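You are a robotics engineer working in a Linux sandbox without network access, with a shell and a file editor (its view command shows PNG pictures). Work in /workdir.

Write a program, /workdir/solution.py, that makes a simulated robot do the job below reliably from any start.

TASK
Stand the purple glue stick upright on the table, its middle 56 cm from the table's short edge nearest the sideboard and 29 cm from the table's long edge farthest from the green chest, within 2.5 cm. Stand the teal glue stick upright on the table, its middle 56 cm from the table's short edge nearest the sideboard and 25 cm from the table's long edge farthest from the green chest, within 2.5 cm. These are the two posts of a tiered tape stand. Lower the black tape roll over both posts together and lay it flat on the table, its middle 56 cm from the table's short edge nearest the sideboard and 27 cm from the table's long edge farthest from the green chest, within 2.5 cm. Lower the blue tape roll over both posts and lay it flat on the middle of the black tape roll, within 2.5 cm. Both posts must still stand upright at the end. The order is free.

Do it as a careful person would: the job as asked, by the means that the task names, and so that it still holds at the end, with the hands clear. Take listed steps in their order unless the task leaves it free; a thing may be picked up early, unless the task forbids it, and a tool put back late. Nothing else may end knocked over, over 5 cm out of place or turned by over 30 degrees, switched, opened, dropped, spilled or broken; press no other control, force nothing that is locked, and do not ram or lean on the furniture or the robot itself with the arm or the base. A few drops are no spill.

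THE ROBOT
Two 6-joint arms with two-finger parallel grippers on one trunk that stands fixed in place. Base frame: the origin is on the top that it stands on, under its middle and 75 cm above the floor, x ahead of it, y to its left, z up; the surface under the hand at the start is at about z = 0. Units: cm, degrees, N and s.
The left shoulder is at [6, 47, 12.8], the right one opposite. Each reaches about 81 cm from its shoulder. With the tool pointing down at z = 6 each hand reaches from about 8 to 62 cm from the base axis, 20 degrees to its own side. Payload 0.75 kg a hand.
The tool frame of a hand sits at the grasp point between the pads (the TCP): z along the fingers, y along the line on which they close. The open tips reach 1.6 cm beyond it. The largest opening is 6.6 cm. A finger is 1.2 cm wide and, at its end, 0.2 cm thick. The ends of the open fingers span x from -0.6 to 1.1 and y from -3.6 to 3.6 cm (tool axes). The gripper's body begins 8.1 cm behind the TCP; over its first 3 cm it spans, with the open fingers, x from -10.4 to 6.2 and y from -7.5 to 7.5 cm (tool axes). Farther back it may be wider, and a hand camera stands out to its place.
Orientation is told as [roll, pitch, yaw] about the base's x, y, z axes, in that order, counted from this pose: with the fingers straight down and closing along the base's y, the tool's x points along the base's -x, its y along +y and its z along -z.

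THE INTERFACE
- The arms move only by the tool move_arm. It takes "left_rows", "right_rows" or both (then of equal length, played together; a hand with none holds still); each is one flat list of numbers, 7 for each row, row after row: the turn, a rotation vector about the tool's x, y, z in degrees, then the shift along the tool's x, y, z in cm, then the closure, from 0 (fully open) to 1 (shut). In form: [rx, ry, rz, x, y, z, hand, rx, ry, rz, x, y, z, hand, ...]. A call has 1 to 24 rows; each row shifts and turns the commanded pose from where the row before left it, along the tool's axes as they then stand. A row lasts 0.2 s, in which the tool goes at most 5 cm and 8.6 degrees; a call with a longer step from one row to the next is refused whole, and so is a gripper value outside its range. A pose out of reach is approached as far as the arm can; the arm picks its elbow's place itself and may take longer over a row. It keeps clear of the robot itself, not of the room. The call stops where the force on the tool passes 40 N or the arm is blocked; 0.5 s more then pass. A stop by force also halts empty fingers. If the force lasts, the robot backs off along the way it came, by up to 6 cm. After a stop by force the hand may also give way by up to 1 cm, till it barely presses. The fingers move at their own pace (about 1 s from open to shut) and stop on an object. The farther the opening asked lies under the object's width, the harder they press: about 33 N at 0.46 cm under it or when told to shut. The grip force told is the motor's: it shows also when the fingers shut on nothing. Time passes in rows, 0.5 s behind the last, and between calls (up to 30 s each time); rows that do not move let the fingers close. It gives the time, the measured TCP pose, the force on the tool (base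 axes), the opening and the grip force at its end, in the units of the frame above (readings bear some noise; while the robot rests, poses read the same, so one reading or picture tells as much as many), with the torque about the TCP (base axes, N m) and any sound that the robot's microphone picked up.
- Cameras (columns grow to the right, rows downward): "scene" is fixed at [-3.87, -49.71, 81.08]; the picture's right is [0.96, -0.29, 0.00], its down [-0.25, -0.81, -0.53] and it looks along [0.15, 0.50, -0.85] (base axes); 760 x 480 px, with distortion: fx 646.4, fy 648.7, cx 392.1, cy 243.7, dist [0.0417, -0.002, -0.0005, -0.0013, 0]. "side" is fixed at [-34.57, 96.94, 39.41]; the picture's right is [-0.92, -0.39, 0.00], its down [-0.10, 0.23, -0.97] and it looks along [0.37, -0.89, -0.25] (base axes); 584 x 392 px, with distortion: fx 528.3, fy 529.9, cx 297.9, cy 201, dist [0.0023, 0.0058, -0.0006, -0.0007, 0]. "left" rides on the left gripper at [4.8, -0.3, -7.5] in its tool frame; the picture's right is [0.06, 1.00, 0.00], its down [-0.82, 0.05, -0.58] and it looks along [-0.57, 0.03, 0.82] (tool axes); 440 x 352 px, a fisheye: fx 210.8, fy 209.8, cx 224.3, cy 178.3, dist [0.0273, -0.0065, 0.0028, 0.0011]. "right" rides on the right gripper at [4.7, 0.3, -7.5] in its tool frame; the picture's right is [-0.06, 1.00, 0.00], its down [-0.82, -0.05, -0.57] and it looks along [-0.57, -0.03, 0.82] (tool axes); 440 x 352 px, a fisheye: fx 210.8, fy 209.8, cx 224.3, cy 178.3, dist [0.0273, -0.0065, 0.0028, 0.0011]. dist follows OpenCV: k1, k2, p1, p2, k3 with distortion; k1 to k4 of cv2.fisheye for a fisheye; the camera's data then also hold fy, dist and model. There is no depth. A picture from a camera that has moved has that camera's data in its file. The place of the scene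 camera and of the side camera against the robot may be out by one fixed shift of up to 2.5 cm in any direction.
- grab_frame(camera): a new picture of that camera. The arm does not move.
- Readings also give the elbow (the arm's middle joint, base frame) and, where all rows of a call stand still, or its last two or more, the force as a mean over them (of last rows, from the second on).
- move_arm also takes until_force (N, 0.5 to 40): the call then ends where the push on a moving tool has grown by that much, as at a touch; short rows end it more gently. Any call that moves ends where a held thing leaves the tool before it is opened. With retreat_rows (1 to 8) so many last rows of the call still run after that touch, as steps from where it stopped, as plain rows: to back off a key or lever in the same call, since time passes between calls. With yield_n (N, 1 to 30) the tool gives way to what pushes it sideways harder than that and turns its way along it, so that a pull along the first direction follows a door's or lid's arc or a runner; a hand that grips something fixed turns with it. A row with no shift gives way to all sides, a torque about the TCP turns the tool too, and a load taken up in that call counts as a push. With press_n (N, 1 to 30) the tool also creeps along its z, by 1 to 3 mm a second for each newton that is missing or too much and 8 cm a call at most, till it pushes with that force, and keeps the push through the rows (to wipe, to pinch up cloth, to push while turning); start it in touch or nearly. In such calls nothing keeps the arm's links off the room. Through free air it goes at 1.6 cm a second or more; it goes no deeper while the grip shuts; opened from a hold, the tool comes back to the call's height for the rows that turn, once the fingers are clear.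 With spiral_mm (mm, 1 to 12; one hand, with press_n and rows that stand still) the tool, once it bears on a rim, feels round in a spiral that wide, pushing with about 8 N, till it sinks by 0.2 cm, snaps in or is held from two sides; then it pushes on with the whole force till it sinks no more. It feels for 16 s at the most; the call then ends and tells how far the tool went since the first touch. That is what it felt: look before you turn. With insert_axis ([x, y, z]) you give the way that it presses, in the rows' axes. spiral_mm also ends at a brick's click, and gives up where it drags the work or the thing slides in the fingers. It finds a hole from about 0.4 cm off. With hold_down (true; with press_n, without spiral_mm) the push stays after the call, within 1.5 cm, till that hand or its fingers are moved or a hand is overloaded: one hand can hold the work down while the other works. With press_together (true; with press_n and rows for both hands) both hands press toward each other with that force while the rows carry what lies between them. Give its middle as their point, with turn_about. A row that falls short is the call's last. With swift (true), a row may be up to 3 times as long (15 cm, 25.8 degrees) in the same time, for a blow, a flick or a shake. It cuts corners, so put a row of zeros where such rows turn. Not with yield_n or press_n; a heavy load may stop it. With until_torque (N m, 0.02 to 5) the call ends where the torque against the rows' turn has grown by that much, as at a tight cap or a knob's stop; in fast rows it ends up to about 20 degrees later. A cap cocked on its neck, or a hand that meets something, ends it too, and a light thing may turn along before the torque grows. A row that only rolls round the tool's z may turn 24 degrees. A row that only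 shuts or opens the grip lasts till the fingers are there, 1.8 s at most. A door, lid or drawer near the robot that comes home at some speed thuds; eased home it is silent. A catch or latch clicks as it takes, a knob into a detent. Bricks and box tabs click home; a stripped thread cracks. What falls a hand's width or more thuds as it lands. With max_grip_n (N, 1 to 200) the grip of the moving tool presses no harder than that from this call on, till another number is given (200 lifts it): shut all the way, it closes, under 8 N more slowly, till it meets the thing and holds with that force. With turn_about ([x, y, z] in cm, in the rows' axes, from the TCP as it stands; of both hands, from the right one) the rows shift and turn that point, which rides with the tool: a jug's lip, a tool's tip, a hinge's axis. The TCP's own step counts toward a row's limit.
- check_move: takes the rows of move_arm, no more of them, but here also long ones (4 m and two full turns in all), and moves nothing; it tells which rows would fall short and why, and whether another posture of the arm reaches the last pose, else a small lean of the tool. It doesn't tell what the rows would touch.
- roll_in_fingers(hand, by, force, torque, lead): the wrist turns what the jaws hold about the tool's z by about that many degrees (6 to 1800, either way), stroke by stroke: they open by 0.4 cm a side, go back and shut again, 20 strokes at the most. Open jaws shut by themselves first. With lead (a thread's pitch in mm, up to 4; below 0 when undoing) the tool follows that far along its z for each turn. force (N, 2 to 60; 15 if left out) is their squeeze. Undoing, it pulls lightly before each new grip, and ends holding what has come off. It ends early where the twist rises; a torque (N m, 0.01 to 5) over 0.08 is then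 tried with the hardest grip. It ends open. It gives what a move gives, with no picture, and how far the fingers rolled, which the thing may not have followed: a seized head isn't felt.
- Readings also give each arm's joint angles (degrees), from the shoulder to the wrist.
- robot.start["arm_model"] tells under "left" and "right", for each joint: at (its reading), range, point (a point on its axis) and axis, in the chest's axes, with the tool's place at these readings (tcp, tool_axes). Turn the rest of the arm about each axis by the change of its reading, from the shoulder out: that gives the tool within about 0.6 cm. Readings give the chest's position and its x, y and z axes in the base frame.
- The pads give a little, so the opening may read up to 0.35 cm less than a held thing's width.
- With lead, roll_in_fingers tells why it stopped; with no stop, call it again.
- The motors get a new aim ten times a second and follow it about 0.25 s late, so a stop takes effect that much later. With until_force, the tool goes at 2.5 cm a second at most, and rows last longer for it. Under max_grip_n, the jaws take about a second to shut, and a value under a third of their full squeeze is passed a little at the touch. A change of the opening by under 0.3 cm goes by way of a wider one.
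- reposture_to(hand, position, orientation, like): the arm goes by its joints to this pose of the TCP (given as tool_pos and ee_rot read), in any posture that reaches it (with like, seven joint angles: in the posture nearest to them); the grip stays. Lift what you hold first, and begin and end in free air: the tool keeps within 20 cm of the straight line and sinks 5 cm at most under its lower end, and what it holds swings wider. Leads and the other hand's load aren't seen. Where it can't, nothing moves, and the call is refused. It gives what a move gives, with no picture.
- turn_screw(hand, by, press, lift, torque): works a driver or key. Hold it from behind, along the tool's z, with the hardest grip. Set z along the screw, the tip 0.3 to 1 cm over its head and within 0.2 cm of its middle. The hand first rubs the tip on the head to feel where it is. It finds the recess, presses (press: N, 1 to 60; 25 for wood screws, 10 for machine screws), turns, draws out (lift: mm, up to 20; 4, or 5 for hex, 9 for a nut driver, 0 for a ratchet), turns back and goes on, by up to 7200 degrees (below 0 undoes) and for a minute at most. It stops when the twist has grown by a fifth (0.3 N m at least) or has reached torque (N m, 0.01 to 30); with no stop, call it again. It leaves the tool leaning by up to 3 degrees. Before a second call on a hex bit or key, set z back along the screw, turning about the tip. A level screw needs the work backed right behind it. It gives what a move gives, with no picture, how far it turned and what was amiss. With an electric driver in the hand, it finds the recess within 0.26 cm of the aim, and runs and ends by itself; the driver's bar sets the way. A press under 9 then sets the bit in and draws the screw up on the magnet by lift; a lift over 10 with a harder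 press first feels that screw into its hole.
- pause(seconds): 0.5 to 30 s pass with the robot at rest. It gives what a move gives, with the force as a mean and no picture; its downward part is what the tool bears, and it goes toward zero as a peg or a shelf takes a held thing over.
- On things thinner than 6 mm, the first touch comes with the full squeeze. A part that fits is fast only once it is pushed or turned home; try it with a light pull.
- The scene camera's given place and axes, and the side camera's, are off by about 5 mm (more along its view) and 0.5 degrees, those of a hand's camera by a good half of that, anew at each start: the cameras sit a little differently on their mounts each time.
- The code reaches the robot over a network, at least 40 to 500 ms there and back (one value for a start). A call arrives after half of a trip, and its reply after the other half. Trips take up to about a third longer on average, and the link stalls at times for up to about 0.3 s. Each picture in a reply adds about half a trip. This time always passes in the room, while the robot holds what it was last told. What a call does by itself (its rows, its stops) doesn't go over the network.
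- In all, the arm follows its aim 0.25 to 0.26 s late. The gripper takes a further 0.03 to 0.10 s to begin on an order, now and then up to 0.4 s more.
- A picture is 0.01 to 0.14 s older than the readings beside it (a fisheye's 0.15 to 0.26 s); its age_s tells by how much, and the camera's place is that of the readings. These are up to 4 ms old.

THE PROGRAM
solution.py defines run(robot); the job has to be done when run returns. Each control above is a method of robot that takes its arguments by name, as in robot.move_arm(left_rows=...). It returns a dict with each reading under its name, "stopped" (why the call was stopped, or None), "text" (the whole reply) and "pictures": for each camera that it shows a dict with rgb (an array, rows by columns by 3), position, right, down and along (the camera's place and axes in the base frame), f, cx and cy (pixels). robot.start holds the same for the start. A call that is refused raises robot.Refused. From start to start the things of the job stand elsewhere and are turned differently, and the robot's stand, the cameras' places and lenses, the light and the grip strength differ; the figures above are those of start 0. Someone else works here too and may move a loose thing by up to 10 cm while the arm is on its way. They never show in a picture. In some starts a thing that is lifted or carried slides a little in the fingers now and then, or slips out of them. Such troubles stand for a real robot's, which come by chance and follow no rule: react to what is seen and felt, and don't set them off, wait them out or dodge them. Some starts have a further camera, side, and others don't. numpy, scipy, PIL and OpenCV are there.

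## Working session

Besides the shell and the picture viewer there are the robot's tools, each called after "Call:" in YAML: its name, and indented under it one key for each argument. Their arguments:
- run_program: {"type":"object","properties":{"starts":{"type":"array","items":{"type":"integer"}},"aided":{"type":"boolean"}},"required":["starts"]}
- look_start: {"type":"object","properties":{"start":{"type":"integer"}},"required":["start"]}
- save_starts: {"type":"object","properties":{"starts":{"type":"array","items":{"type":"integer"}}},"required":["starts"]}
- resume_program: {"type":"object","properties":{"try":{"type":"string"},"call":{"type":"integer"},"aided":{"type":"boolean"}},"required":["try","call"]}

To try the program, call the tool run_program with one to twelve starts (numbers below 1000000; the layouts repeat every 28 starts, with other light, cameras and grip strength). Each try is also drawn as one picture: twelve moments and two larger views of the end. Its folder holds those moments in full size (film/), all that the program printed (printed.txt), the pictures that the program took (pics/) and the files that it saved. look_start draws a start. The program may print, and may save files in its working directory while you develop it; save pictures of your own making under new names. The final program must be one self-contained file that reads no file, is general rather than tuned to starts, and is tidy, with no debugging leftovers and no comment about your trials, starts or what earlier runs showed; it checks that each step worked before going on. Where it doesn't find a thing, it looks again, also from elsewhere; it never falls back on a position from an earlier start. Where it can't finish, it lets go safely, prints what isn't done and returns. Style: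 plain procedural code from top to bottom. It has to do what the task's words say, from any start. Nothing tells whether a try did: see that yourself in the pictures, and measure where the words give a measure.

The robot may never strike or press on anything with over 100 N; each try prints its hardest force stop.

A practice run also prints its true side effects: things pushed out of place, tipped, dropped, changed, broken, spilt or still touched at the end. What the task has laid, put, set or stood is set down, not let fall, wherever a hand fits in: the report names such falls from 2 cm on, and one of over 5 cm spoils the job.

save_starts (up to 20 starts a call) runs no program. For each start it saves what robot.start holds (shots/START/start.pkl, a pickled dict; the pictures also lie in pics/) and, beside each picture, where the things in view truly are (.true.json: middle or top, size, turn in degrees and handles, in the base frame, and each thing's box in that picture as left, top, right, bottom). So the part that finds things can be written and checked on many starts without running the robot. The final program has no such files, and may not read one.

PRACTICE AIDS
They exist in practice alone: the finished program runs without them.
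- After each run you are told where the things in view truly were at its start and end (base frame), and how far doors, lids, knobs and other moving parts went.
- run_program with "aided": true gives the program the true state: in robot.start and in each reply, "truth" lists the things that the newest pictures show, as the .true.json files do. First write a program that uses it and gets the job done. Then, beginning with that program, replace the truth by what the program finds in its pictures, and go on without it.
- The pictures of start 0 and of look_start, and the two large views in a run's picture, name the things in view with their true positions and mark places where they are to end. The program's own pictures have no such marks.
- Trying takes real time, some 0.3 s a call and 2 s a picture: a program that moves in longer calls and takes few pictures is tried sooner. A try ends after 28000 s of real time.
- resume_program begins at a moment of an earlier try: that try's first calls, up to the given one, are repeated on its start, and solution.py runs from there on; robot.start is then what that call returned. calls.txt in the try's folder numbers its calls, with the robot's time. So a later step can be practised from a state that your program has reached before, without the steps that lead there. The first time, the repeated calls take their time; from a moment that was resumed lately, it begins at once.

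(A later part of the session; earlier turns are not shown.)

View /workdir/runs/018_start208/film.png

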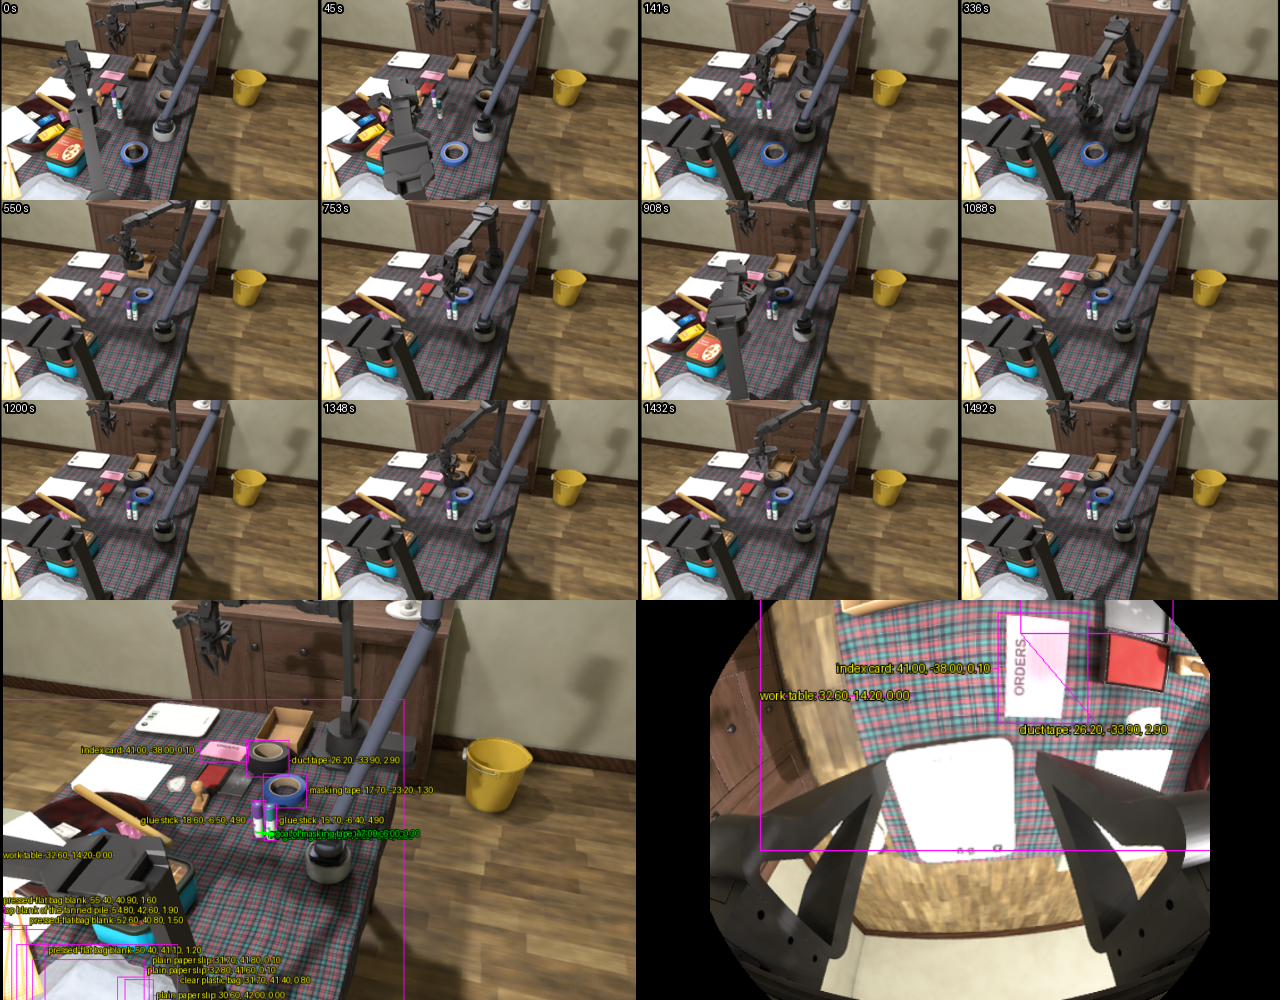

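```bash
cd /workdir && cat src/z_main.py src/e_plan.py
```

```text
# ---------------------------------------------------------------- the job

# Goals from the table's long edge and from its short edge.
GOALS = {"purple": (29, 56, 0), "teal": (25, 56, 0), "black": (27, 56, 0)}
POST_SPACING = np.array([3.0, 0, 0])  # a little closer than the goals, so that the rolls pass with room
POST_OFFSET = np.array([0, -0.5, 0])  # leaves room for a finger between the posts and the roll's wall
# Hand poses for a survey: x, y, z, yaw.
VIEWS = {"right": [(22, -28, 22, 0), (22, -10, 22, 0), (21, 0, 18, 0), (20, -14, 19, -70),
                   (10, -20, 20, 90), (42, -50, 22, 0)],
         "left": [(20, 26, 22, 0), (10, 22, 20, -90), (20, 8, 20, 0), (20, 8, 18, 70)]}
ROUNDS = 12


def survey(variant):
    """Picture the table from above and from both hands, each variant from elsewhere; calibrate if need be."""
    if "table" not in state:
        forget_calibration()
    scenes, shots = [grab("scene")], []
    for hand in HANDS:
        park(hand)
        set_opening(hand, FULL_OPENING)
    scenes.append(grab("scene"))
    note("survey", variant); state["keep"].append(scenes[1]); kept = len(state["keep"]) - 1
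    shift, turn = variant % 3, -12 * (variant % 2)
    for hand in HANDS:
        for x, y, z, yaw in VIEWS[hand]:
            travel(hand, tool_pose([x + 3 * shift, y + 2 * shift * SIDE[hand], z], yaw + turn))
            shots.append(look(hand))
            if not shots[-1]["matched"] and yaw == 0:
                scenes.append(grab("scene"))
        park(hand)
    shots.insert(0, without_arms(scenes))
    note("scenes", len(scenes)); state["keep"][kept] = {**shots[0], "truth": scenes[1].get("truth"), "rgb": shots[0]["rgb"].astype(np.uint8)}
    if sum(shot["matched"] for shot in shots[1:]) < 6:
        calibrate(shots[0], shots[1:])
        balance_colours(shots)
        state["table"] = find_corner(shots[1:])
        state["goals"] = {name: apply(state["table"], goal) for name, goal in GOALS.items()}
        note("goal", state["goals"]["black"], turn_of(state["table"]))
    return shots


def find_everything(shots):
    """The poses of the four things and the clutter round them. The black roll is hidden while the blue lies on it."""
    missing = []
    for name in ("blue", "black", *STICKS):
        if name == "black" and rests_at("blue", THINGS["black"]["height"]):
            if gap(place_of("blue"), state["poses"].get(name, frame(UP))[:3, 3]) > 2.5:
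                state["poses"][name] = frame(place_of("blue") * [1, 1, 0])
            continue
        pose = find(name, shots)
        if pose is None:
            missing.append(THINGS[name]["title"])
            state["poses"].pop(name, None)
        else:
            state["poses"][name] = pose
    if missing:
        raise Trouble("not found: " + ", ".join(missing))
    clutter = find_clutter(shots)
    for name in THINGS:
        clutter = clutter[gap(clutter[:, None], cylinders_of(name)).min(1) > THINGS[name]["radius"] + 3]
    state["clutter"] = clutter


def place_of(name):
    return state["poses"][name][:3, 3]


def rests_at(name, level):
    return name in state["poses"] and tilt_of(state["poses"][name]) < 1 and abs(place_of(name)[2] - level) < 0.3


def roll_place():
    """The middle for a roll that leaves the posts most room, from its wall and the finger in it; and that room."""
    posts = np.array([place_of(name) for name in STICKS])
    steps = np.arange(-2, 2, 0.05)
    middles = posts.mean(0) + np.stack(np.meshgrid(steps, steps, [0]), -1).reshape(-1, 1, 3)
    to_wall = HOLE_RADIUS - THINGS["teal"]["radius"] - gap(middles, posts)
    to_finger = (middles - posts)[..., 1] - 0.5
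    room = np.minimum(to_wall, to_finger).min(1)
    return middles[room.argmax(), 0], room.max()


def is_done(name):
    if name in state["not set down"]:
        return False
    if name in STICKS:
        return rests_at(name, 0) and gap(place_of(name), state["goals"][name]) < 1.9
    below = STICKS if name == "black" else ["black"]
    return (all(is_done(other) for other in below) and rests_at(name, THINGS["black"]["height"] * (name == "blue"))
            and all(gap(place_of(name), place_of(post)) < HOLE_RADIUS - 0.8 for post in STICKS)
            and gap(place_of(name), state["goals"][name] if name == "black" else place_of("black")) < 2.0)


def next_step():
    """The thing to place next and its spot."""
    if all(is_done(name) for name in STICKS) and roll_place()[1] > 0.3:
        if is_done("black"):
            return "blue", roll_place()[0] + THINGS["black"]["height"] * UP
        return "black", roll_place()[0]
    spot = state["goals"]["black"] + POST_OFFSET + POST_SPACING / 2
    if is_done("purple") and gap(place_of("purple"), spot) < 0.7:
        return "teal", place_of("purple") - POST_SPACING
    return "purple", spot


def uncovered(name):
    """The thing itself, or the one that has to go before it can be taken."""
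    points = apply(state["poses"][name], thing_points(name))
    for other in THINGS:
        room = clearance(points, cylinders_of(other))
        if name in STICKS:
            covers = not rests_at(name, 0) and (room < 1.5 if other in ROLLS else room < 2.5 and rests_at(other, 0))
        else:
            covers = room < -0.5 and other in ROLLS and place_of(other)[2] > place_of(name)[2] + 0.5
        if covers:
            return uncovered(other)
    return name


def take_step():
    """Place the next thing; or first stand up a fallen stick, or clear away what is in the way."""
    name, spot = next_step()
    note("==== step", name, spot)
    needed = thing_points(name) + spot
    if name in ROLLS:
        needed = np.concatenate([needed, needed + [0, 2.5, 0]])
    later = list(THINGS)[list(THINGS).index(name) + 1:]
    in_the_way = [other for other in later[::-1] if clearance(needed, cylinders_of(other)) < 1.5]
    first = uncovered([*filter(lies, STICKS), *in_the_way, name][0])
    found = first == name and not lies(name) and plan(name, state["poses"][name], frame(spot))
    if found:
        transfer(name, *found, over_posts=name in ROLLS)
        return
    neighbour = sorted(THINGS, key=lambda other: (other == first, gap(place_of(other), place_of(first))))[0]
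    for mover in (first, uncovered(neighbour)):
        found = plan_aside(mover, keep_off=0 if mover == name else 10)
        if found:
            transfer(mover, *found)
            return
    raise Trouble(f"no hand can move the {THINGS[first]['title']}")


def run(robot):
    """In rounds: look at everything, then work until the stand seems built or a step goes wrong."""
    state.clear()
    state.update({"robot": robot, "reply": robot.start, "poses": {}, "not set down": set(), "failed grips": []})
    note("start"); state["keep"] = []
    for hand in HANDS:
        state[hand] = read_arm(robot.start, hand)
    for attempt in range(ROUNDS):
        try:
            find_everything(survey(attempt))
            if is_done("blue"):
                print("The tape stand is built.")
                return
            for _ in range(10 if attempt < ROUNDS - 1 else 0):
                if not is_done("blue"):
                    take_step()
        except (Trouble, ValueError) as trouble:
            note("TROUBLE", trouble)
            print(f"Looking again: {trouble}")
    for hand in HANDS:
        try:
            park(hand)
        except Trouble as trouble:
            print(f"The {hand} hand stays where it is: {trouble}")
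    print("Not done:", ", ".join(THINGS[name]["title"] for name in THINGS if "goals" not in state or not is_done(name)))
# ---------------------------------------------------------------- where the hand fits

# The robot's pole and arm bases as upright cylinders: x, y, radius, height.
ROBOT_PARTS = np.array([(0, 0, 5, 11), (0, 0, 2, 100),
                        (6, 47, 11, 3), (6, 47, 7, 20), (6, -47, 11, 3), (6, -47, 7, 20)])
CLUTTER_HEIGHT = 8.5
SAFE_HEIGHT = 12.0  # what is carried this high clears everything on the table
TIP = 1.6  # how far the fingers reach beyond the TCP
# The gripper's body, its camera and the wrist, in the tool's frame.
BODY = np.array([[x, y, z] for x in np.linspace(-10.4, 6.2, 11) for y in np.linspace(-7.5, 7.5, 10)
                 for z in (-8.1, -11.1)]
                + [[x, y, -7] for x in (4, 5.5) for y in (-1.5, 0, 1.5)]
                + [[x, y, z] for x in (-4, 0, 4) for y in (-4, 0, 4) for z in (-14, -17, -20, -23)])


def approach_opening(name):
    return 4.5 if name in STICKS else 3.4


def hand_points(opening):
    sections = [[np.interp(-z, [-row[0] for row in FINGER], column) for column in zip(*FINGER)]
                for z in np.linspace(TIP, -8, 9)]
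    return np.concatenate([BODY, finger_points(opening, -1, sections), finger_points(opening, 1, sections)])


def thing_points(name):
    return np.concatenate([ring(THINGS[name]["radius"], z, 16) for z in np.linspace(0, THINGS[name]["height"], 4)])


def cylinders_of(name):
    pose, radius = state["poses"][name], THINGS[name]["radius"]
    axis = apply(pose, np.outer(np.linspace(0, THINGS[name]["height"], 6), UP))
    return np.c_[axis[:, :2], np.full(6, radius), axis[:, 2] + radius * np.sin(np.radians(tilt_of(pose)))]


def cylinders_but(name):
    return np.concatenate([cylinders_of(other) for other in THINGS if other != name])


def clearance(points, cylinders):
    distances = np.maximum(gap(points[:, None], cylinders) - cylinders[:, 2], points[:, 2:] - cylinders[:, 3])
    return distances.min(initial=99.0)


def crowding(pose, name):
    """A cost for the hand coming near anything but this thing: 0 with room to spare, infinite where it would hit."""
    points, body = apply(pose, hand_points(approach_opening(name))), apply(pose, BODY)
    clutter = state["clutter"][gap(state["clutter"], points.mean(0)) < 22]
    clutter = np.c_[clutter[:, :2], np.tile([1.0, CLUTTER_HEIGHT], (len(clutter), 1))]
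    to_robot, others = clearance(points, ROBOT_PARTS), cylinders_but(name)
    to_things = clearance(points if lies(name) else body, others)
    if to_robot < 1 or body[:, 2].min() < 1.5 or min(to_things, clearance(body, clutter)) < 0.3:
        return np.inf
    return (3 * max(0, 3.5 - to_robot) ** 2
            + 2 * max(0, 2 - clearance(points, others)) ** 2
            + 1 * max(0, 1 - clearance(points, clutter)) ** 2)


def stretch(hand, pose):
    """A cost that is 0 well within the arm's reach and about 4 at its limit."""
    distance = np.linalg.norm(pose[:3, 3] - 20 * pose[:3, 2] - state[hand]["points"][1])
    return (max(0.0, distance - 50) / 5) ** 2


def failures(hand, grip):
    """How often nearly this grip has gone wrong."""
    return sum(hand == other and (np.abs(change_between(grip, tried)) < [1, 1, 1, 7, 7, 7]).all()
               for other, tried in state["failed grips"])


def aligned(pose, own_axis, direction):
    """The pose after the least turn that brings an axis, given in its own frame, to this direction."""
    axis = pose[:3, :3] @ own_axis
    angle = np.degrees(np.arccos(np.clip(axis @ direction, -1, 1)))
    return nudged(pose, np.r_[0, 0, 0, angle * unit(np.cross(axis, direction))])


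def raised(pose, points):
    """The pose lifted until these points of the tool's frame are at the safe height."""
    return shifted(pose, max(0, SAFE_HEIGHT - apply(pose, points)[:, 2].min()) * UP)


def lies(name):
    return name in STICKS and tilt_of(state["poses"][name]) > 45


def grips(name, pose):
    """Tool poses that hold a thing: a roll by its wall on the tool's +y side, a standing stick by its cap."""
    if lies(name):
        for along, lean in ((7, 45), (7, 35), (7, 25), (7, 15), (7, 0), (7, -20), (3, 20), (3, 0), (3, -20), (3, -35)):
            fingers = -np.cos(np.radians(lean)) * UP - np.sin(np.radians(lean)) * unit(pose[:3, 2] * [1, 1, 0])
            for closing in np.outer([1, -1], unit(np.cross(UP, pose[:3, 2]))):
                tool = frame(apply(pose, along * UP), np.c_[np.cross(closing, fingers), closing, fingers])
                yield tool @ frame([-0.2, 0, -1.0])
        return
    wall = (THINGS[name]["radius"] + HOLE_RADIUS) / 2 if name in ROLLS else 0
    for yaw in range(-180, 180, 15):
        tool = aligned(tool_pose(apply(pose, THINGS[name]["height"] * UP), yaw), -UP, pose[:3, 2])
        yield tool @ frame([-0.2, wall, THINGS[name]["grip depth"] - TIP])


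def placing_pose(held, target, like):
    """The tool's pose, turned about as like is, that gives the held thing the target's place and axis."""
    tool = aligned(like, held[:3, 2], target[:3, 2])
    return shifted(tool, target[:3, 3] - (tool @ held)[:3, 3])


def plan(name, origin, target, turns=None):
    """How to take a thing from one pose to another, or None.

    A plan is the hand, the thing's pose in it and the hand's pose at the end.
    turns are those of the hand about the vertical that may be used; None sets it down closing along y.
    """
    options = []
    for grip in grips(name, origin):
        held = np.linalg.inv(grip) @ origin
        cost = crowding(grip, name) + np.linalg.norm(change_between(tool_pose(UP), grip)[3:]) / 90
        if cost + crowding(grip @ frame(-8 * UP), name) == np.inf:
            continue
        if turns is None:
            ends = [(cost, placing_pose(held, target, tool_pose(UP)))]
        else:
            ends = [placing_pose(held, target, nudged(grip, np.r_[np.zeros(5), turn])) for turn in turns]
            ends = [(cost + crowding(end, name) + abs(turn) / 90, end) for turn, end in zip(turns, ends)]
        options += [(cost + stretch(hand, grip) + stretch(hand, end) + failures(hand, grip), hand, grip, held, end)
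                    for cost, end in ends if cost < np.inf for hand in HANDS]
    for cost, hand, grip, held, end in sorted(options, key=lambda option: option[0]):
        load = np.concatenate([hand_points(approach_opening(name)), apply(held, thing_points(name))])
        poses = (grip, grip @ frame(-8 * UP), raised(grip, load), end, raised(end, load))
        if (all(stretch(hand, pose) < 3.6 and clearance(apply(pose, BODY), ROBOT_PARTS) > 1 for pose in poses)
                and all(reaches(hand, pose) for pose in poses)):
            note("plan", name, hand, "cost", cost, "grip", grip[:3, 3], change_between(tool_pose(UP), grip)[3:], "end", end[:3, 3], change_between(tool_pose(UP), end)[3:], "axis", target[:3, 2])
            return hand, held, end
    return None


def carrying_cost(start, end):
    """The stretch of the better hand for taking a thing from one spot to another; high if neither can."""
    stretches = [[stretch(hand, tool_pose([*spot[:2], 20])) for spot in (start, end)] for hand in HANDS]
    return min(sum(pair) + 20 * (max(pair) > 3.2) for pair in stretches) + gap(start, end) / 20


def free_spots(name, radius, keep_off):
    """Spots of bare cloth with this much room, this far off the stand's place but in reach of it; the best first."""
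    goal, others, spots = state["goals"]["black"], np.concatenate([ROBOT_PARTS, cylinders_but(name)]), []
    fallen = np.reshape([cylinders_of(other) for other in STICKS if other != name and lies(other)], (-1, 4))
    for spot in GRID[::14, ::14].reshape(-1, 3):
        if 6 < spot[0] < 40 and keep_off + radius < gap(spot, goal) < 36 and clearance(spot[None], fallen) > 9 + radius:
            room = min(gap(spot, state["clutter"]).min(), clearance(spot[None], others)) - radius
            if room > 1:
                carrying = carrying_cost(state["poses"][name][:3, 3], spot) + carrying_cost(spot, goal)
                spots.append((max(0, 6 - room) + carrying / 2, *spot))
    return [np.array(spot) for _, *spot in sorted(spots)[:60:4]]


def plan_aside(name, keep_off):
    """A plan that stands the thing on a free spot, or None. A lying stick may first have to be laid elsewhere."""
    origin, radius, height = state["poses"][name], THINGS[name]["radius"], THINGS[name]["height"]
    turns = range(-180, 180, 30) if lies(name) else (0, -45, 45)
    for spot in free_spots(name, radius, keep_off):
        found = plan(name, origin, frame(spot), turns)
        if found:
            return found
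    for spot in free_spots(name, height / 2, keep_off) if lies(name) else []:
        for turn in (0, 45, -45, 90, -90, 135, -135, 180):
            way = unit(rotation(turn * UP) @ origin[:3, 2] * [1, 1, 0])
            target = posed_along(spot + radius * UP - height / 2 * way, way)
            found = plan(name, target, frame(spot), turns) and plan(name, origin, target, [turn])
            if found:
                return found
    return None
```

```bash
cd /workdir && cat src/f_moves.py
```

```text
# ---------------------------------------------------------------- handling

POST_VIEW = np.array([-0.8, 1.6, SAFE_HEIGHT])  # a roll held here from a post shows it through its hole


def look(hand):
    """A hand picture; its place on the map also corrects what is known of the hand's pose."""
    shot = grab(hand)
    match = "table" in state and (register(shot, 6, 2) or register(shot, 14, 5))
    state[hand]["drift"], shot["matched"] = shot["drift"], bool(match)
    note("look", len(state["keep"]), hand, len(match[0]) if match else 0, "drift", shot["drift"], "at", true_pose(hand)[:3, 3]); state["keep"].append(shot)
    return shot


def holds(hand):
    return state[hand]["closure"] == 1 and 1.1 < read_opening(hand) < 3.0


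def loaded_points(hand):
    """Points of the hand and of what it holds, in the tool's frame."""
    points = hand_points(read_opening(hand))
    if holds(hand):
        points = np.concatenate([points, apply(state[hand]["held"], thing_points(state[hand]["load"]))])
    return points


def withdraw(hand):
    """Straight up to the safe height."""
    creep(hand, raised(true_pose(hand), loaded_points(hand)), 2.5)


def go_round_pole(hand, course):
    """Follow a course on an arc round the robot's pole, turned as nearly like it as the wrist allows."""
    angles = np.linspace(*(np.degrees(np.arctan2(p[1, 3], p[0, 3])) for p in (course[0], course[-1])), len(course))
    for k in range(0, len(course), 4):
        place = max(18, gap(course[k][:3, 3], UP)) * heading(angles[k]) + course[k][2, 3] * UP
        turned = [frame(place, course[j][:3, :3]) for j in sorted(range(len(course)), key=lambda j: abs(j - k))]
        move(hand, next((via for via in turned if reaches(hand, nudged(via, -state[hand]["drift"]))), turned[0]))


def travel(hand, pose):
    """Up to the safe height and across to above the pose, round the robot's pole if it is in the way."""
    points = loaded_points(hand)
    now = true_pose(hand)
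    start, end = raised(now, points), raised(pose, points)
    if start[2, 3] > now[2, 3] + 0.7:
        move(hand, start, 1.5)
    places = np.linspace(start[:3, 3], end[:3, 3], 13)
    postures = np.linspace(read_joints(hand), goal_joints(hand, end), 13) + state[hand]["offsets"]
    course = [frame(place, chain(hand, joints)[0][:3, :3]) for place, joints in zip(places, postures)]
    room = [clearance(apply(step, points), ROBOT_PARTS) for step in course]
    if min(room) < min(3.5, room[0] - 0.3, room[-1] - 0.3):
        note("detour", np.array(room))
        go_round_pole(hand, course)
    move(hand, end)
    note("  travel", change_between(end, true_pose(hand)), "length", gap(start[:3, 3], end[:3, 3]), "stretch", stretch(hand, end))


def park(hand):
    pose = tool_pose([44, 47 * SIDE[hand], 22])
    if gap(true_pose(hand)[:3, 3], pose[:3, 3]) > 4:
        travel(hand, pose)


def confirm(name, shot):
    """Measure a thing again where it is thought to rest."""
    old = state["poses"][name]
    pose, quality = fit_resting([shot], name, old)
    note("confirm", name, pose[:3, 3], "moved", gap(pose[:3, 3], old[:3, 3]), "q", quality); shot.setdefault("fits", []).append((name, pose))
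    seen = quality > 0.6 or (name in STICKS and shows_cap(shot, name, pose))
    if not seen or gap(pose[:3, 3], old[:3, 3]) > 1.0:
        raise Trouble(f"the {THINGS[name]['title']} isn't where it was")
    state["poses"][name] = pose


def check_held(hand):
    """Measure the load's pose in the fingers anew, for it may have slid. Gives the picture."""
    name, shot = state[hand]["load"], look(hand)
    if not holds(hand):
        raise Trouble(f"the {THINGS[name]['title']} isn't in the fingers")
    expected = hand_pose(shot) @ state[hand]["held"]
    if abs(state[hand]["held"][2, 2]) < 0.8:  # a stick held crosswise shows too little depth to be measured
        return shot
    pose, quality = fit([shot], name, expected, [0.3, 0.3, 0.2, 1, 1, 1e-3], 0.3)
    for slide in (0, 0.8, 1.6) if quality < 0.75 else ():
        other, better = fit([shot], name, shifted(expected, -slide * UP), [0.7, 0.7, 0.7, 8, 8, 1e-3])
        if better > quality + 0.05:
            pose, quality = other, better
    note("held", name, (np.linalg.inv(hand_pose(shot)) @ pose)[:3, 3], (np.linalg.inv(hand_pose(shot)) @ pose)[:3, 2], "world", pose[:3, 3], pose[:3, 2], "q", quality, "opening", read_opening(hand)); shot.setdefault("fits", []).append((name, pose))
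    if quality < 0.35:
        raise Trouble(f"the {THINGS[name]['title']} doesn't sit in the fingers as it should")
    state["poses"][name], state[hand]["held"] = pose, np.linalg.inv(hand_pose(shot)) @ pose
    return shot


def check_depth(hand):
    """A load that has slid to the very tips is not carried on."""
    thing = THINGS[state[hand]["load"]]
    if thing["height"] + TIP - np.linalg.inv(state[hand]["held"])[2, 3] < 1.1:
        raise Trouble(f"the {thing['title']} has slid in the fingers")


def pick(hand, name, held):
    """Close the fingers on a thing so that it has this pose in them, watching it all the way."""
    def grip(back):
        return state["poses"][name] @ np.linalg.inv(held) @ frame(-back * UP)

    set_opening(hand, approach_opening(name))
    travel(hand, grip(8))
    move(hand, grip(8))
    for back in (3.5, 0):
        confirm(name, look(hand))
        if not creep(hand, grip(back), 1.5):
            raise Trouble(f"the fingers met something on the way to the {THINGS[name]['title']}")
    confirm(name, look(hand))
    if np.linalg.norm(change_between(true_pose(hand), grip(0))[:3]) > 0.35:
        settle(hand, grip(0), 0.3)
    state[hand].update(load=name, held=np.linalg.inv(true_pose(hand)) @ state["poses"][name])
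    set_opening(hand, 0)
    check_held(hand)


def lay(hand, target, like, over_posts):
    """Carry the load to its target and lower it until it rests there."""
    def above(height):
        return shifted(placing_pose(state[hand]["held"], target, like), height * UP)

    name, level = state[hand]["load"], target[2, 3]
    withdraw(hand)
    check_held(hand)
    check_depth(hand)
    travel(hand, above(SAFE_HEIGHT + 1.5 * over_posts - level))
    check_held(hand)
    if over_posts:
        for post in STICKS:
            travel(hand, placing_pose(state[hand]["held"], frame(place_of(post) + POST_VIEW), like))
            confirm(post, check_held(hand))
        check_depth(hand)
        target = frame(roll_place()[0] + level * UP)
    settle(hand, above(SAFE_HEIGHT - 0.5 - level), 0.35)
    for height, step in [(8.5 - level, 0.8)] * over_posts + [(1.2, 1.5)]:
        arrived = creep(hand, above(height), step)
        check_held(hand)
        if not arrived or (over_posts and tilt_of(state["poses"][name]) > 7):
            raise Trouble(f"the {THINGS[name]['title']} met something on the way down")
    creep(hand, above(-0.35), 0.8)
    state["poses"][name] = frame([*(true_pose(hand) @ state[hand]["held"])[:2, 3], level], target[:3, :3])


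def put_back(hand, origin):
    """Return the load to where it was taken from, or else lower it where the hand is until it rests."""
    back = placing_pose(state[hand]["held"], origin, origin @ np.linalg.inv(state[hand]["held"]))
    state["poses"][state[hand]["load"]] = origin
    try:
        if gap(true_pose(hand)[:3, 3], back[:3, 3]) > 1.5:
            withdraw(hand)
            travel(hand, back)
        creep(hand, shifted(back, -0.3 * UP), 1.0)
    except Trouble:
        if holds(hand):
            creep(hand, shifted(true_pose(hand), -apply(true_pose(hand), loaded_points(hand))[:, 2].min() * UP), 1.0)


def transfer(name, hand, held, end, over_posts=False):
    """Take a thing to where the plan has it. If that fails while it is held, it is put back."""
    origin = state["poses"][name]
    for other in HANDS:
        if other != hand:
            park(other)
    try:
        pick(hand, name, held)
        state["not set down"].add(name)
        lay(hand, end @ held, end, over_posts)
    except Trouble:
        state["failed grips"].append((hand, origin @ np.linalg.inv(held)))
        if holds(hand):
            put_back(hand, origin)
        raise
    finally:
        if holds(hand):
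            state["not set down"].discard(name)
            # A roll leaves the inner finger little room beside the posts.
            set_opening(hand, approach_opening(name) if name in STICKS else read_opening(hand) + 0.9)
        withdraw(hand)
    confirm(name, look(hand))
```

```bash
cd /workdir && cat src/d_things.py src/c_calib.py
```

```text
# ---------------------------------------------------------------- finding the things

# A thing's pose has its origin in the middle of its bottom and its z along its axis.
THINGS = {"purple": {"title": "purple glue stick", "radius": 1.25, "height": 9.7, "grip depth": 3.4},
          "teal": {"title": "teal glue stick", "radius": 1.25, "height": 9.7, "grip depth": 3.4},
          "black": {"title": "black tape roll", "radius": 5.75, "height": 4.8, "grip depth": 2.9},
          "blue": {"title": "blue tape roll", "radius": 5.6, "height": 2.5, "grip depth": 2.0}}
STICKS, ROLLS = ("purple", "teal"), ("black", "blue")
CAP, FOOT = [(1.21, 6.1), (1.21, 9.6)], (1.27, 0.15)  # rings of a stick's outline: radius, height
HOLE_RADIUS, CORE_RADIUS = 3.8, 4.12


def posed_along(foot, axis):
    """A thing's pose with its y level."""
    across = unit(np.cross(UP, axis)) if axis[2] < 0.9999 else heading(90)
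    return frame(foot, np.c_[np.cross(across, axis), across, axis])


def tilt_of(pose):
    return np.degrees(np.arccos(np.clip(pose[2, 2], -1, 1)))


def ramp(values, low, high):
    return np.clip((values - low) / (high - low), 0, 1)


def colour_map(shot, name):
    """How much each pixel looks like this colour, from 0 to 1; "light" is the logarithm of brightness."""
    if "colours" not in shot:
        rgb = blur(shot["rgb"], 0.6) * state["gains", shot["camera"]].astype(np.float32)
        hue, saturation, value = cv2.split(cv2.cvtColor(rgb / 255, cv2.COLOR_RGB2HSV))

        def tint(middle, width, low, high):
            return ramp(np.abs((hue - middle + 180) % 360 - 180), 1.6 * width, width) * ramp(saturation, low, high)

        light = np.log(rgb.mean(2) + 8)
        usual = np.median(light[shot["clear"] > 0])
        shot["colours"] = {"purple": tint(287, 30, 0.12, 0.25),
                           "teal": tint(167, 20, 0.27, 0.45),
                           "blue": tint(219, 12, 0.08, 0.2),
                           "tan": tint(38, 14, 0.05, 0.15),
                           "black": ramp(saturation, 0.3, 0.15) * ramp(value, 0.8, 0.6),
                           "white": ramp(saturation, 0.4, 0.25) * ramp(light - usual, -0.1, 0.5),
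                           "light": light}
    return shot["colours"][name]


def ring(radius, z, count):
    angles = np.arange(count) * 2 * np.pi / count
    return np.c_[radius * np.cos(angles), radius * np.sin(angles), np.full(count, z)]


def stick_scores(shot, name, feet, axes):
    """How well the picture shows a stick with these feet and axes, and how much of it is in view."""
    across = unit(np.cross(axes, feet - shot["pose"][:3, 3]))

    def pixels(heights, offsets):
        points = [feet + height * axes + offset * across for height in heights for offset in offsets]
        return project(shot, np.stack(points, 1))

    cap, white = colour_map(shot, name), colour_map(shot, "white")
    on_cap, on_body = pixels((6.8, 7.8, 8.8), (-0.7, 0, 0.7)), pixels((0.8, 2, 3.4, 4.8), (-0.6, 0.6))
    coloured = sample(cap, on_cap).mean(1) - sample(cap, pixels((7, 8.6), (-1.9, 1.9))).mean(1)
    covered = gap(on_body, on_cap[:, 1:2]) < gap(on_cap[:, :1], on_cap[:, 2:3])
    beside = sample(white, pixels((1.5, 4), (-1.9, 1.9))).mean(1)
    pale = np.where(covered, 0.6, sample(white, on_body)).mean(1) - 0.5 * beside
    return np.maximum(coloured, 0) * (0.15 + np.maximum(pale, 0)), sample(shot["clear"], on_cap).mean(1)


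def roll_scores(shot, name, feet):
    """The same for a roll that lies flat: a band of tape round a paler core."""
    def pixels(radius):
        return project(shot, feet[:, None] + ring(radius, THINGS[name]["height"], 20))

    band, core = pixels(4.9), pixels(3.9)
    light, clear = colour_map(shot, "light"), sample(shot["clear"], band)
    paler = ramp(sample(light, core) - sample(light, pixels(4.6)), 0, 0.3)
    if name == "blue":
        likeness = sample(colour_map(shot, name), band) * (1 - 0.6 * sample(colour_map(shot, name), pixels(3.4)))
    else:
        likeness = sample(colour_map(shot, name), band) * paler * (0.4 + 0.6 * sample(colour_map(shot, "tan"), core))
    return (likeness * clear).sum(1) / np.maximum(clear.sum(1), 12), clear.mean(1)


def search(name, shots, near, reach, level=0.0, tilt=0):
    """The most likely pose of a thing resting at this level within reach of a point, and its score."""
    steps = np.arange(-reach, reach + 0.01, 0.35)
    spots = np.stack(np.meshgrid(steps + near[0], steps + near[1], [level]), -1).reshape(-1, 3)
    spots = spots[(gap(spots, near) <= reach) & (spots[:, 0] > -12) & (spots[:, 0] < 50)]
    if name in STICKS:
        along, up = np.sin(np.radians(tilt)), np.cos(np.radians(tilt))
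        caps = spots + UP * (7.8 * up + THINGS[name]["radius"] * along)
        seen = sum(sample(blur(colour_map(shot, name), 2) * shot["clear"], project(shot, caps)) for shot in shots)
        caps = caps[np.argsort(-seen)[:1000 if tilt else 3000]]
        directions = np.array([along * heading(angle) + up * UP for angle in range(0, 360, 10 if tilt else 360)])
        axes = np.tile(directions, (len(caps), 1))
        feet = np.repeat(caps, len(directions), 0) - 7.8 * axes
        results = [stick_scores(shot, name, feet, axes) for shot in shots]
    else:
        feet, axes = spots, np.tile(UP, (len(spots), 1))
        results = [np.hstack([roll_scores(shot, name, part) for part in np.array_split(feet, 10)]) for shot in shots]
    scores, views = np.moveaxis(np.array(results), 1, 0)
    views = views * (views > 0.6)
    total = (scores * views).sum(0) / np.maximum(views.sum(0), min(len(shots), 2))
    return posed_along(feet[total.argmax()], axes[total.argmax()]), total.max()


def outline(shot, pose, rings):
    """Points on the visible outline of a round convex body, in its own frame, and the outline's normals."""
    points = np.concatenate([ring(radius, z, 48) for radius, z in rings])
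    pixels = project(shot, apply(pose, points))
    if pixels.min() < -1e3:
        return np.zeros((0, 3)), np.zeros((0, 2))
    hull = cv2.convexHull(pixels.astype(np.float32), returnPoints=False).ravel()
    lengths = np.r_[0, np.cumsum(np.linalg.norm(np.roll(pixels[hull], -1, 0) - pixels[hull], axis=1))]
    places = np.linspace(0, lengths[-1], 60, endpoint=False)
    points = np.stack([np.interp(places, lengths, points[np.r_[hull, hull[0]], k]) for k in range(3)], 1)
    return points, outward_normals(project(shot, apply(pose, points)))


def outward_normals(pixels):
    normals = unit(np.roll(pixels, -1, 0) - np.roll(pixels, 1, 0)) @ [[0, -1], [1, 0]]
    return normals * np.sign(((pixels - pixels.mean(0)) * normals).sum())


def contours(shot, name, pose):
    """A thing's edges: points in its frame, normals in the picture, and the colour behind the normals."""
    radius, height = THINGS[name]["radius"], THINGS[name]["height"]
    if name in ROLLS:
        core, rim = ring(CORE_RADIUS, height, 72), ring(radius, height, 72)
        return [(core, -outward_normals(project(shot, apply(pose, core))), name),
                (rim, outward_normals(project(shot, apply(pose, rim))), name)]
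    points, normals = outline(shot, pose, [FOOT] + CAP)
    body = points[:, 2] < CAP[0][1] - 0.3
    return [(*outline(shot, pose, CAP), name), (points[body], normals[body], "white")]


def hidden(shot, points, but):
    """Which points lie behind one of the other things."""
    camera = shot["pose"][:3, 3]
    rays = points[:, None] + unit(camera - points)[:, None] * np.arange(0.4, 24, 0.4)[:, None]
    behind = np.zeros(len(points), bool)
    for name, pose in state["poses"].items():
        if name != but:
            x, y, z = np.moveaxis(apply(np.linalg.inv(pose), rays), -1, 0)
            radius = np.hypot(x, y)
            solid = (radius < THINGS[name]["radius"] + 0.2) & (radius > (HOLE_RADIUS - 0.2) * (name in ROLLS))
            behind |= (solid & (z > 0) & (z < THINGS[name]["height"])).any(1)
    return behind


def shows_cap(shot, name, pose):
    """Whether a stick's cap, as far as it is in view, has its colour. This needs no sharp edges."""
    rings = [(0.4, 9.7), (0.9, 9.7), (0.8, 8.5), (0.8, 7.5)]
    points = apply(pose, np.concatenate([ring(radius, z, 10) for radius, z in rings]))
    pixels = project(shot, points)
    visible = (sample(shot["clear"], pixels) > 0.9) & ~hidden(shot, points, name)
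    return sample(colour_map(shot, name), pixels)[visible].sum() > 0.6 * max(visible.sum(), 8)


def find_edges(shot, pixels, normals, colour, reach):
    """For each point, how far along its normal the colour ends at a sharp edge, and how plainly."""
    steps = np.arange(-reach - 4, reach + 4.1, 0.5)
    line = pixels[:, None] + steps[None, :, None] * normals[:, None]
    rgb, own = np.sqrt(sample(shot["rgb"], line) + 8), sample(colour_map(shot, colour), line)

    def shift(values, by):
        return values[:, 8 + by:len(steps) - 8 + by]

    sharpness = np.linalg.norm(shift(rgb, 1) + shift(rgb, 2) - shift(rgb, -1) - shift(rgb, -2), axis=-1)
    behind = sum(shift(own, -k) for k in (4, 6, 8)) / 3
    ahead = sum(shift(own, k) for k in (3, 5)) / 2
    even = 1 / (1 + np.linalg.norm(shift(rgb, -4) - shift(rgb, -8), axis=-1))
    clear = sample(shot["clear"], line)
    strength = sharpness * even * behind * (1 - 0.6 * ahead) * shift(clear, -4) * shift(clear, 4)
    best = strength.argmax(1)
    return steps[8 + best], strength[np.arange(len(best)), best], clear[:, len(steps) // 2] > 0.9


def fit(shots, name, pose, slack, reach=0.7):
    """Refine a pose on the edges in these pictures.

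    slack is how far it may move, in its own axes and about its middle. Gives the pose and the share
    of its visible outline that agrees.
    """
    middle = frame([0, 0, THINGS[name]["height"] / 2])
    slack, change = np.asarray(slack, float), np.zeros(6)

    def posed(values):
        return pose @ middle @ frame(values[:3], rotation(values[3:])) @ np.linalg.inv(middle)

    for share in (1, 1, 0.5, 0.3, 0.2):
        found, visible = [], 0
        for shot in shots:
            scale = shot["f"] / np.linalg.norm((posed(change) @ middle)[:3, 3] - shot["pose"][:3, 3])
            span = max(2.5, round(reach * share * scale))
            for points, normals, colour in contours(shot, name, posed(change)):
                if len(points):
                    pixels = project(shot, apply(posed(change), points))
                    offsets, strengths, clear = find_edges(shot, pixels, normals, colour, span)
                    clear &= ~hidden(shot, apply(posed(change), points), name)
                    good = clear & (strengths > 0.25)
                    visible += clear.sum()
                    found.append((shot, points[good], normals[good], (pixels + offsets[:, None] * normals)[good],
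                                  np.sqrt(np.minimum(strengths[good] / 1.5, 1)), 0.6 + 0.1 * span))
        if sum(len(part[1]) for part in found) < 12:
            return pose, 0.0

        def misses(values):
            return [((project(shot, apply(posed(values), points)) - edges) * normals).sum(1)
                    for shot, points, normals, edges, _, _ in found]

        def residuals(values):
            parts = [miss * part[4] / part[5] for miss, part in zip(misses(values), found)]
            return np.concatenate([*(np.sign(p) * np.sqrt(np.log1p(p * p)) for p in parts), values / slack])

        change = least_squares(residuals, change, x_scale=np.minimum(slack, 1), max_nfev=15).x
    return posed(change), (np.abs(np.concatenate(misses(change))) < 1.3).sum() / max(visible, 30)


def fit_resting(shots, name, pose, reach=0.7):
    """Fit a thing that slides, or swings round if it lies. What seems a change of height is the camera's error."""
    slack = [0.15, 2, 2, 10, 1e-3, 1e-3] if tilt_of(pose) > 75 else [2, 2, 0.15, 1e-3, 1e-3, 1e-3]
    found, quality = fit(shots, name, pose, slack, reach)
    return shifted(found, (pose[2, 3] - found[2, 3]) * UP), quality


def refine(shots, name, pose):
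    """Fit a thing freely, then set it square on what it rests on if it is nearly so."""
    pose, quality = fit(shots, name, pose, [2, 2, 2, 15, 15, 1e-3])
    foot, axis, top = pose[:3, 3], pose[:3, 2], apply(pose, THINGS[name]["height"] * UP)
    levels = [0.0] + [THINGS[roll]["height"] for roll in ROLLS if roll != name]
    level = min(levels, key=lambda z: abs(z - foot[2]))
    if tilt_of(pose) < (12 if name in STICKS else 6) and abs(foot[2] - level) < 0.8:
        pose = frame([*top[:2], level])
    elif name in STICKS and abs(tilt_of(pose) - 90) < 5 and foot[2] < 2:
        pose = posed_along([*foot[:2], THINGS[name]["radius"]], unit(axis * [1, 1, 0]))
    else:
        return posed_along(foot, axis), quality
    return fit_resting(shots, name, pose, 0.4)


def guesses(name, shots):
    """Poses to try for a thing: where it was last, then the best matches near there and on the whole table."""
    areas = [([15, -3], 48)]
    if name in state["poses"]:
        areas.insert(0, (state["poses"][name][:3, 3], 12))
        yield state["poses"][name]
    options = [{"tilt": t} for t in (0, 90, 30, 60)] if name in STICKS else [{"level": z} for z in (0, 4.8, 2.5)]
    for near, reach in areas:
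        for option in options:
            pose, score = search(name, shots, near, reach, **option)
            note("  guess", name, reach, option, pose[:3, 3], score)
            if score > 0.08:
                yield pose


def find(name, shots):
    """A thing's pose in these pictures, or None."""
    best = (0.45, None)
    for guess in guesses(name, shots):
        pose, quality = refine([shot for shot in shots if shot["camera"] in HANDS], name, guess)
        note("  refined", name, pose[:3, 3], pose[:3, 2], quality)
        if quality > best[0]:
            best = (quality, pose)
        if quality > 0.62:
            break
    return best[1]


def forget_calibration():
    state.pop("table", None)
    state["scene error"] = np.zeros(6)
    for hand in HANDS:
        state[hand].update({error: np.zeros(6) for error in ("offsets", "mount", "drift")})


def find_mount(hand, shots):
    """How far the hand's camera sits from its told place, by the dark outline of the open fingers."""
    light = np.log(blur(np.mean([shot["rgb"] for shot in shots], 0), 0.8).mean(2) + 8)
    on_tool = np.mean([np.linalg.inv(shot["reading"]) @ shot["told"] for shot in shots], 0)
    lattice, best = np.stack(np.meshgrid(*[np.arange(-11, 12)] * 3), -1).reshape(-1, 3), np.zeros(3)
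    for shifts in (0.1 * lattice, 0.015 * lattice):
        contrast = 0
        for side in (-1, 1):
            points = (FINGER_OUTLINE + [0, FULL_OPENING / 2, 0]) * [1, side, 1] - best
            normals = outward_normals(project(shots[0], points, on_tool))[1:-1]
            pixels = project(shots[0], points[1:-1] - shifts[:, None], on_tool)
            contrast += np.tanh(sample(light, pixels + 1.5 * normals) - sample(light, pixels - 1.5 * normals)).sum(1)
        best = best + shifts[contrast.argmax()]
    state[hand]["mount"] = state[hand]["mount by fingers"] = np.r_[best, 0, 0, 0]
    note("mount", hand, best, contrast.max() / 60)
    for shot in shots:
        shot["drift"] = np.zeros(6)
        shot["pose"] = camera_pose(shot)
        shot["clear"] = clear_pixels(shot)


def calibrate(scene, shots):
    """Bring the scene camera and both arms into agreement."""
    forget_calibration()
    scene["pose"] = camera_pose(scene)
    for hand in HANDS:
        find_mount(hand, [shot for shot in shots if shot["camera"] == hand])
    for search, slack in ((40, 20), (8, 4), (4, 2)):
        make_map(scene)
        matches = [register(shot, search, slack) for shot in shots]
        matched = [(shot, match) for shot, match in zip(shots, matches) if match is not None]
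        if search > 8:
            matched = without_misfits(matched)
        note("calibrate", search, [0 if m is None else len(m[0]) for m in matches], len(matched))
        well_matched = [shot["camera"] for shot, match in matched if search > 4 or len(match[0]) >= 30]
        if min(well_matched.count(hand) for hand in HANDS) < 2 or (search == 4 and len(well_matched) < 7):
            raise Trouble("the hand pictures don't match the scene picture")
        for shot in shots:
            shot["drift"] = np.zeros(6)
        adjust(scene, *zip(*matched))
        for shot in shots:
            shot["pose"] = camera_pose(shot)
    make_map(scene)


def without_misfits(matched):
    """Drop pictures that have locked onto the wrong repeat of the cloth's pattern."""
    kept = []
    for hand in HANDS:
        own = [(shot, match) for shot, match in matched if shot["camera"] == hand]
        drifts = np.array([shot["drift"] for shot, _ in own]).reshape(-1, 6)
        apart = np.linalg.norm(drifts[:, None, :2] - drifts[None, :, :2], axis=-1)
        if own:
            votes = (apart < 1.8) @ [len(match[0]) for _, match in own]
            kept += [pair for pair, distance in zip(own, apart[votes.argmax()]) if distance < 1.8]
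    return kept


def balance_colours(shots):
    """Per camera, the gains that make the cloth look grey on the whole."""
    for camera in {shot["camera"] for shot in shots}:
        means = []
        for shot in shots:
            if shot["camera"] == camera:
                colours, valid = top_view(shot, window_round([15, -5], 22))
                means.append(blur(colours, 12)[blur(valid, 12) > 0.98])
        means = np.concatenate(means) + 1
        state["gains", camera] = 1 / np.median(3 * means / means.sum(1, keepdims=True), axis=0)


EDGE_ROUNDING = 0.4  # the cloth seems to end this much before it hangs down


def edge_points(shot, across):
    """Points where the striped cloth gives way to something plain and yellower, going along -x (across 0) or -y (1)."""
    colours, valid = top_view(shot, np.s_[:, :])
    colours = colours * state["gains", shot["camera"]]
    blueness, redness = colours[..., 2] / (colours.sum(2) + 3), colours @ [1, -1, 0] / (colours.sum(2) + 15)
    stripes = np.abs(blur(redness, 1) - blur(redness, 6))
    valid = valid * (gap(GRID, shot["pose"][:3, 3]) < 1.3 * shot["pose"][2, 3])
    blueness, stripes, valid, grid = (np.moveaxis(a, across, 1) for a in (blueness, stripes, valid, GRID))
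    points, band = [], 12
    for i in range(0, len(valid) - 16, 16):
        striped, seen = stripes[i:i + 16].mean(0), valid[i:i + 16].min(0)
        step = np.convolve(blueness[i:i + 16].mean(0), np.repeat([1, -1], band) / band, "same")
        step *= np.convolve(seen, np.ones(2 * band + 8), "same") > 2 * band + 7.5
        for j in np.flatnonzero(step > 0.04):
            inside, outside = np.median(striped[j + 4:j + 16]), np.median(striped[j - 16:j - 4])
            if step[j] == step[j - band:j + band].max() and inside > max(0.015, 1.7 * outside):
                points.append((grid[i + 8, j, :2] + grid[i + 7, j - 1, :2]) / 2)
                break
    return points


def outermost_line(distances):
    """Of points at these distances, the outermost group that lies in one line: its distance and its weight."""
    votes = np.exp(-((distances[:, None] - distances) / 0.25) ** 2)
    lined_up = votes.sum(1) > 3
    if not lined_up.any():
        return 0.0, 0.0
    weights = votes[(votes.sum(1) * (distances < distances[lined_up].min() + 1.5)).argmax()]
    return np.average(distances, weights=weights), weights.sum()


def find_corner(shots):
    """The table's frame: at the corner of the long edge behind the robot and the short edge on its right."""
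    edges = [np.reshape([point for shot in shots for point in edge_points(shot, across)], (-1, 2))
             for across in (0, 1)]
    edges = [points[points[:, across] < limit] for across, (points, limit) in enumerate(zip(edges, (0, -45)))]
    turns = [rotation(angle * UP) for angle in np.arange(-8, 8, 0.1)]
    axes = max(turns, key=lambda axes: outermost_line(edges[0] @ axes[:2, 0])[1])
    (x, along), (y, across) = (outermost_line(points @ axes[:2, k]) for k, points in enumerate(edges))
    note("corner", [len(e) for e in edges], along, across)
    if along < 6 or across < 3:
        raise Trouble("the table's edges aren't in view")
    return frame(axes @ [x - EDGE_ROUNDING, y - EDGE_ROUNDING, 0], axes)


def find_clutter(shots):
    """Points of the table, 1.8 cm apart, where the pictures don't agree on bare cloth."""
    total, squares, views = 0, 0, 0
    for shot in shots:
        colours, valid = top_view(shot, np.s_[:, :])
        valid = valid * (gap(GRID, shot["pose"][:3, 3]) < 1.1 * shot["pose"][2, 3])
        stripes = pattern(colours, valid)
        total, squares, views = total + stripes, squares + stripes ** 2, views + valid
    agreement = blur((total ** 2 - squares).mean(2), 7) / (blur(views * (views - 1), 7) + 0.5)
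    return GRID[::12, ::12][agreement[::12, ::12] < 0.4]
```

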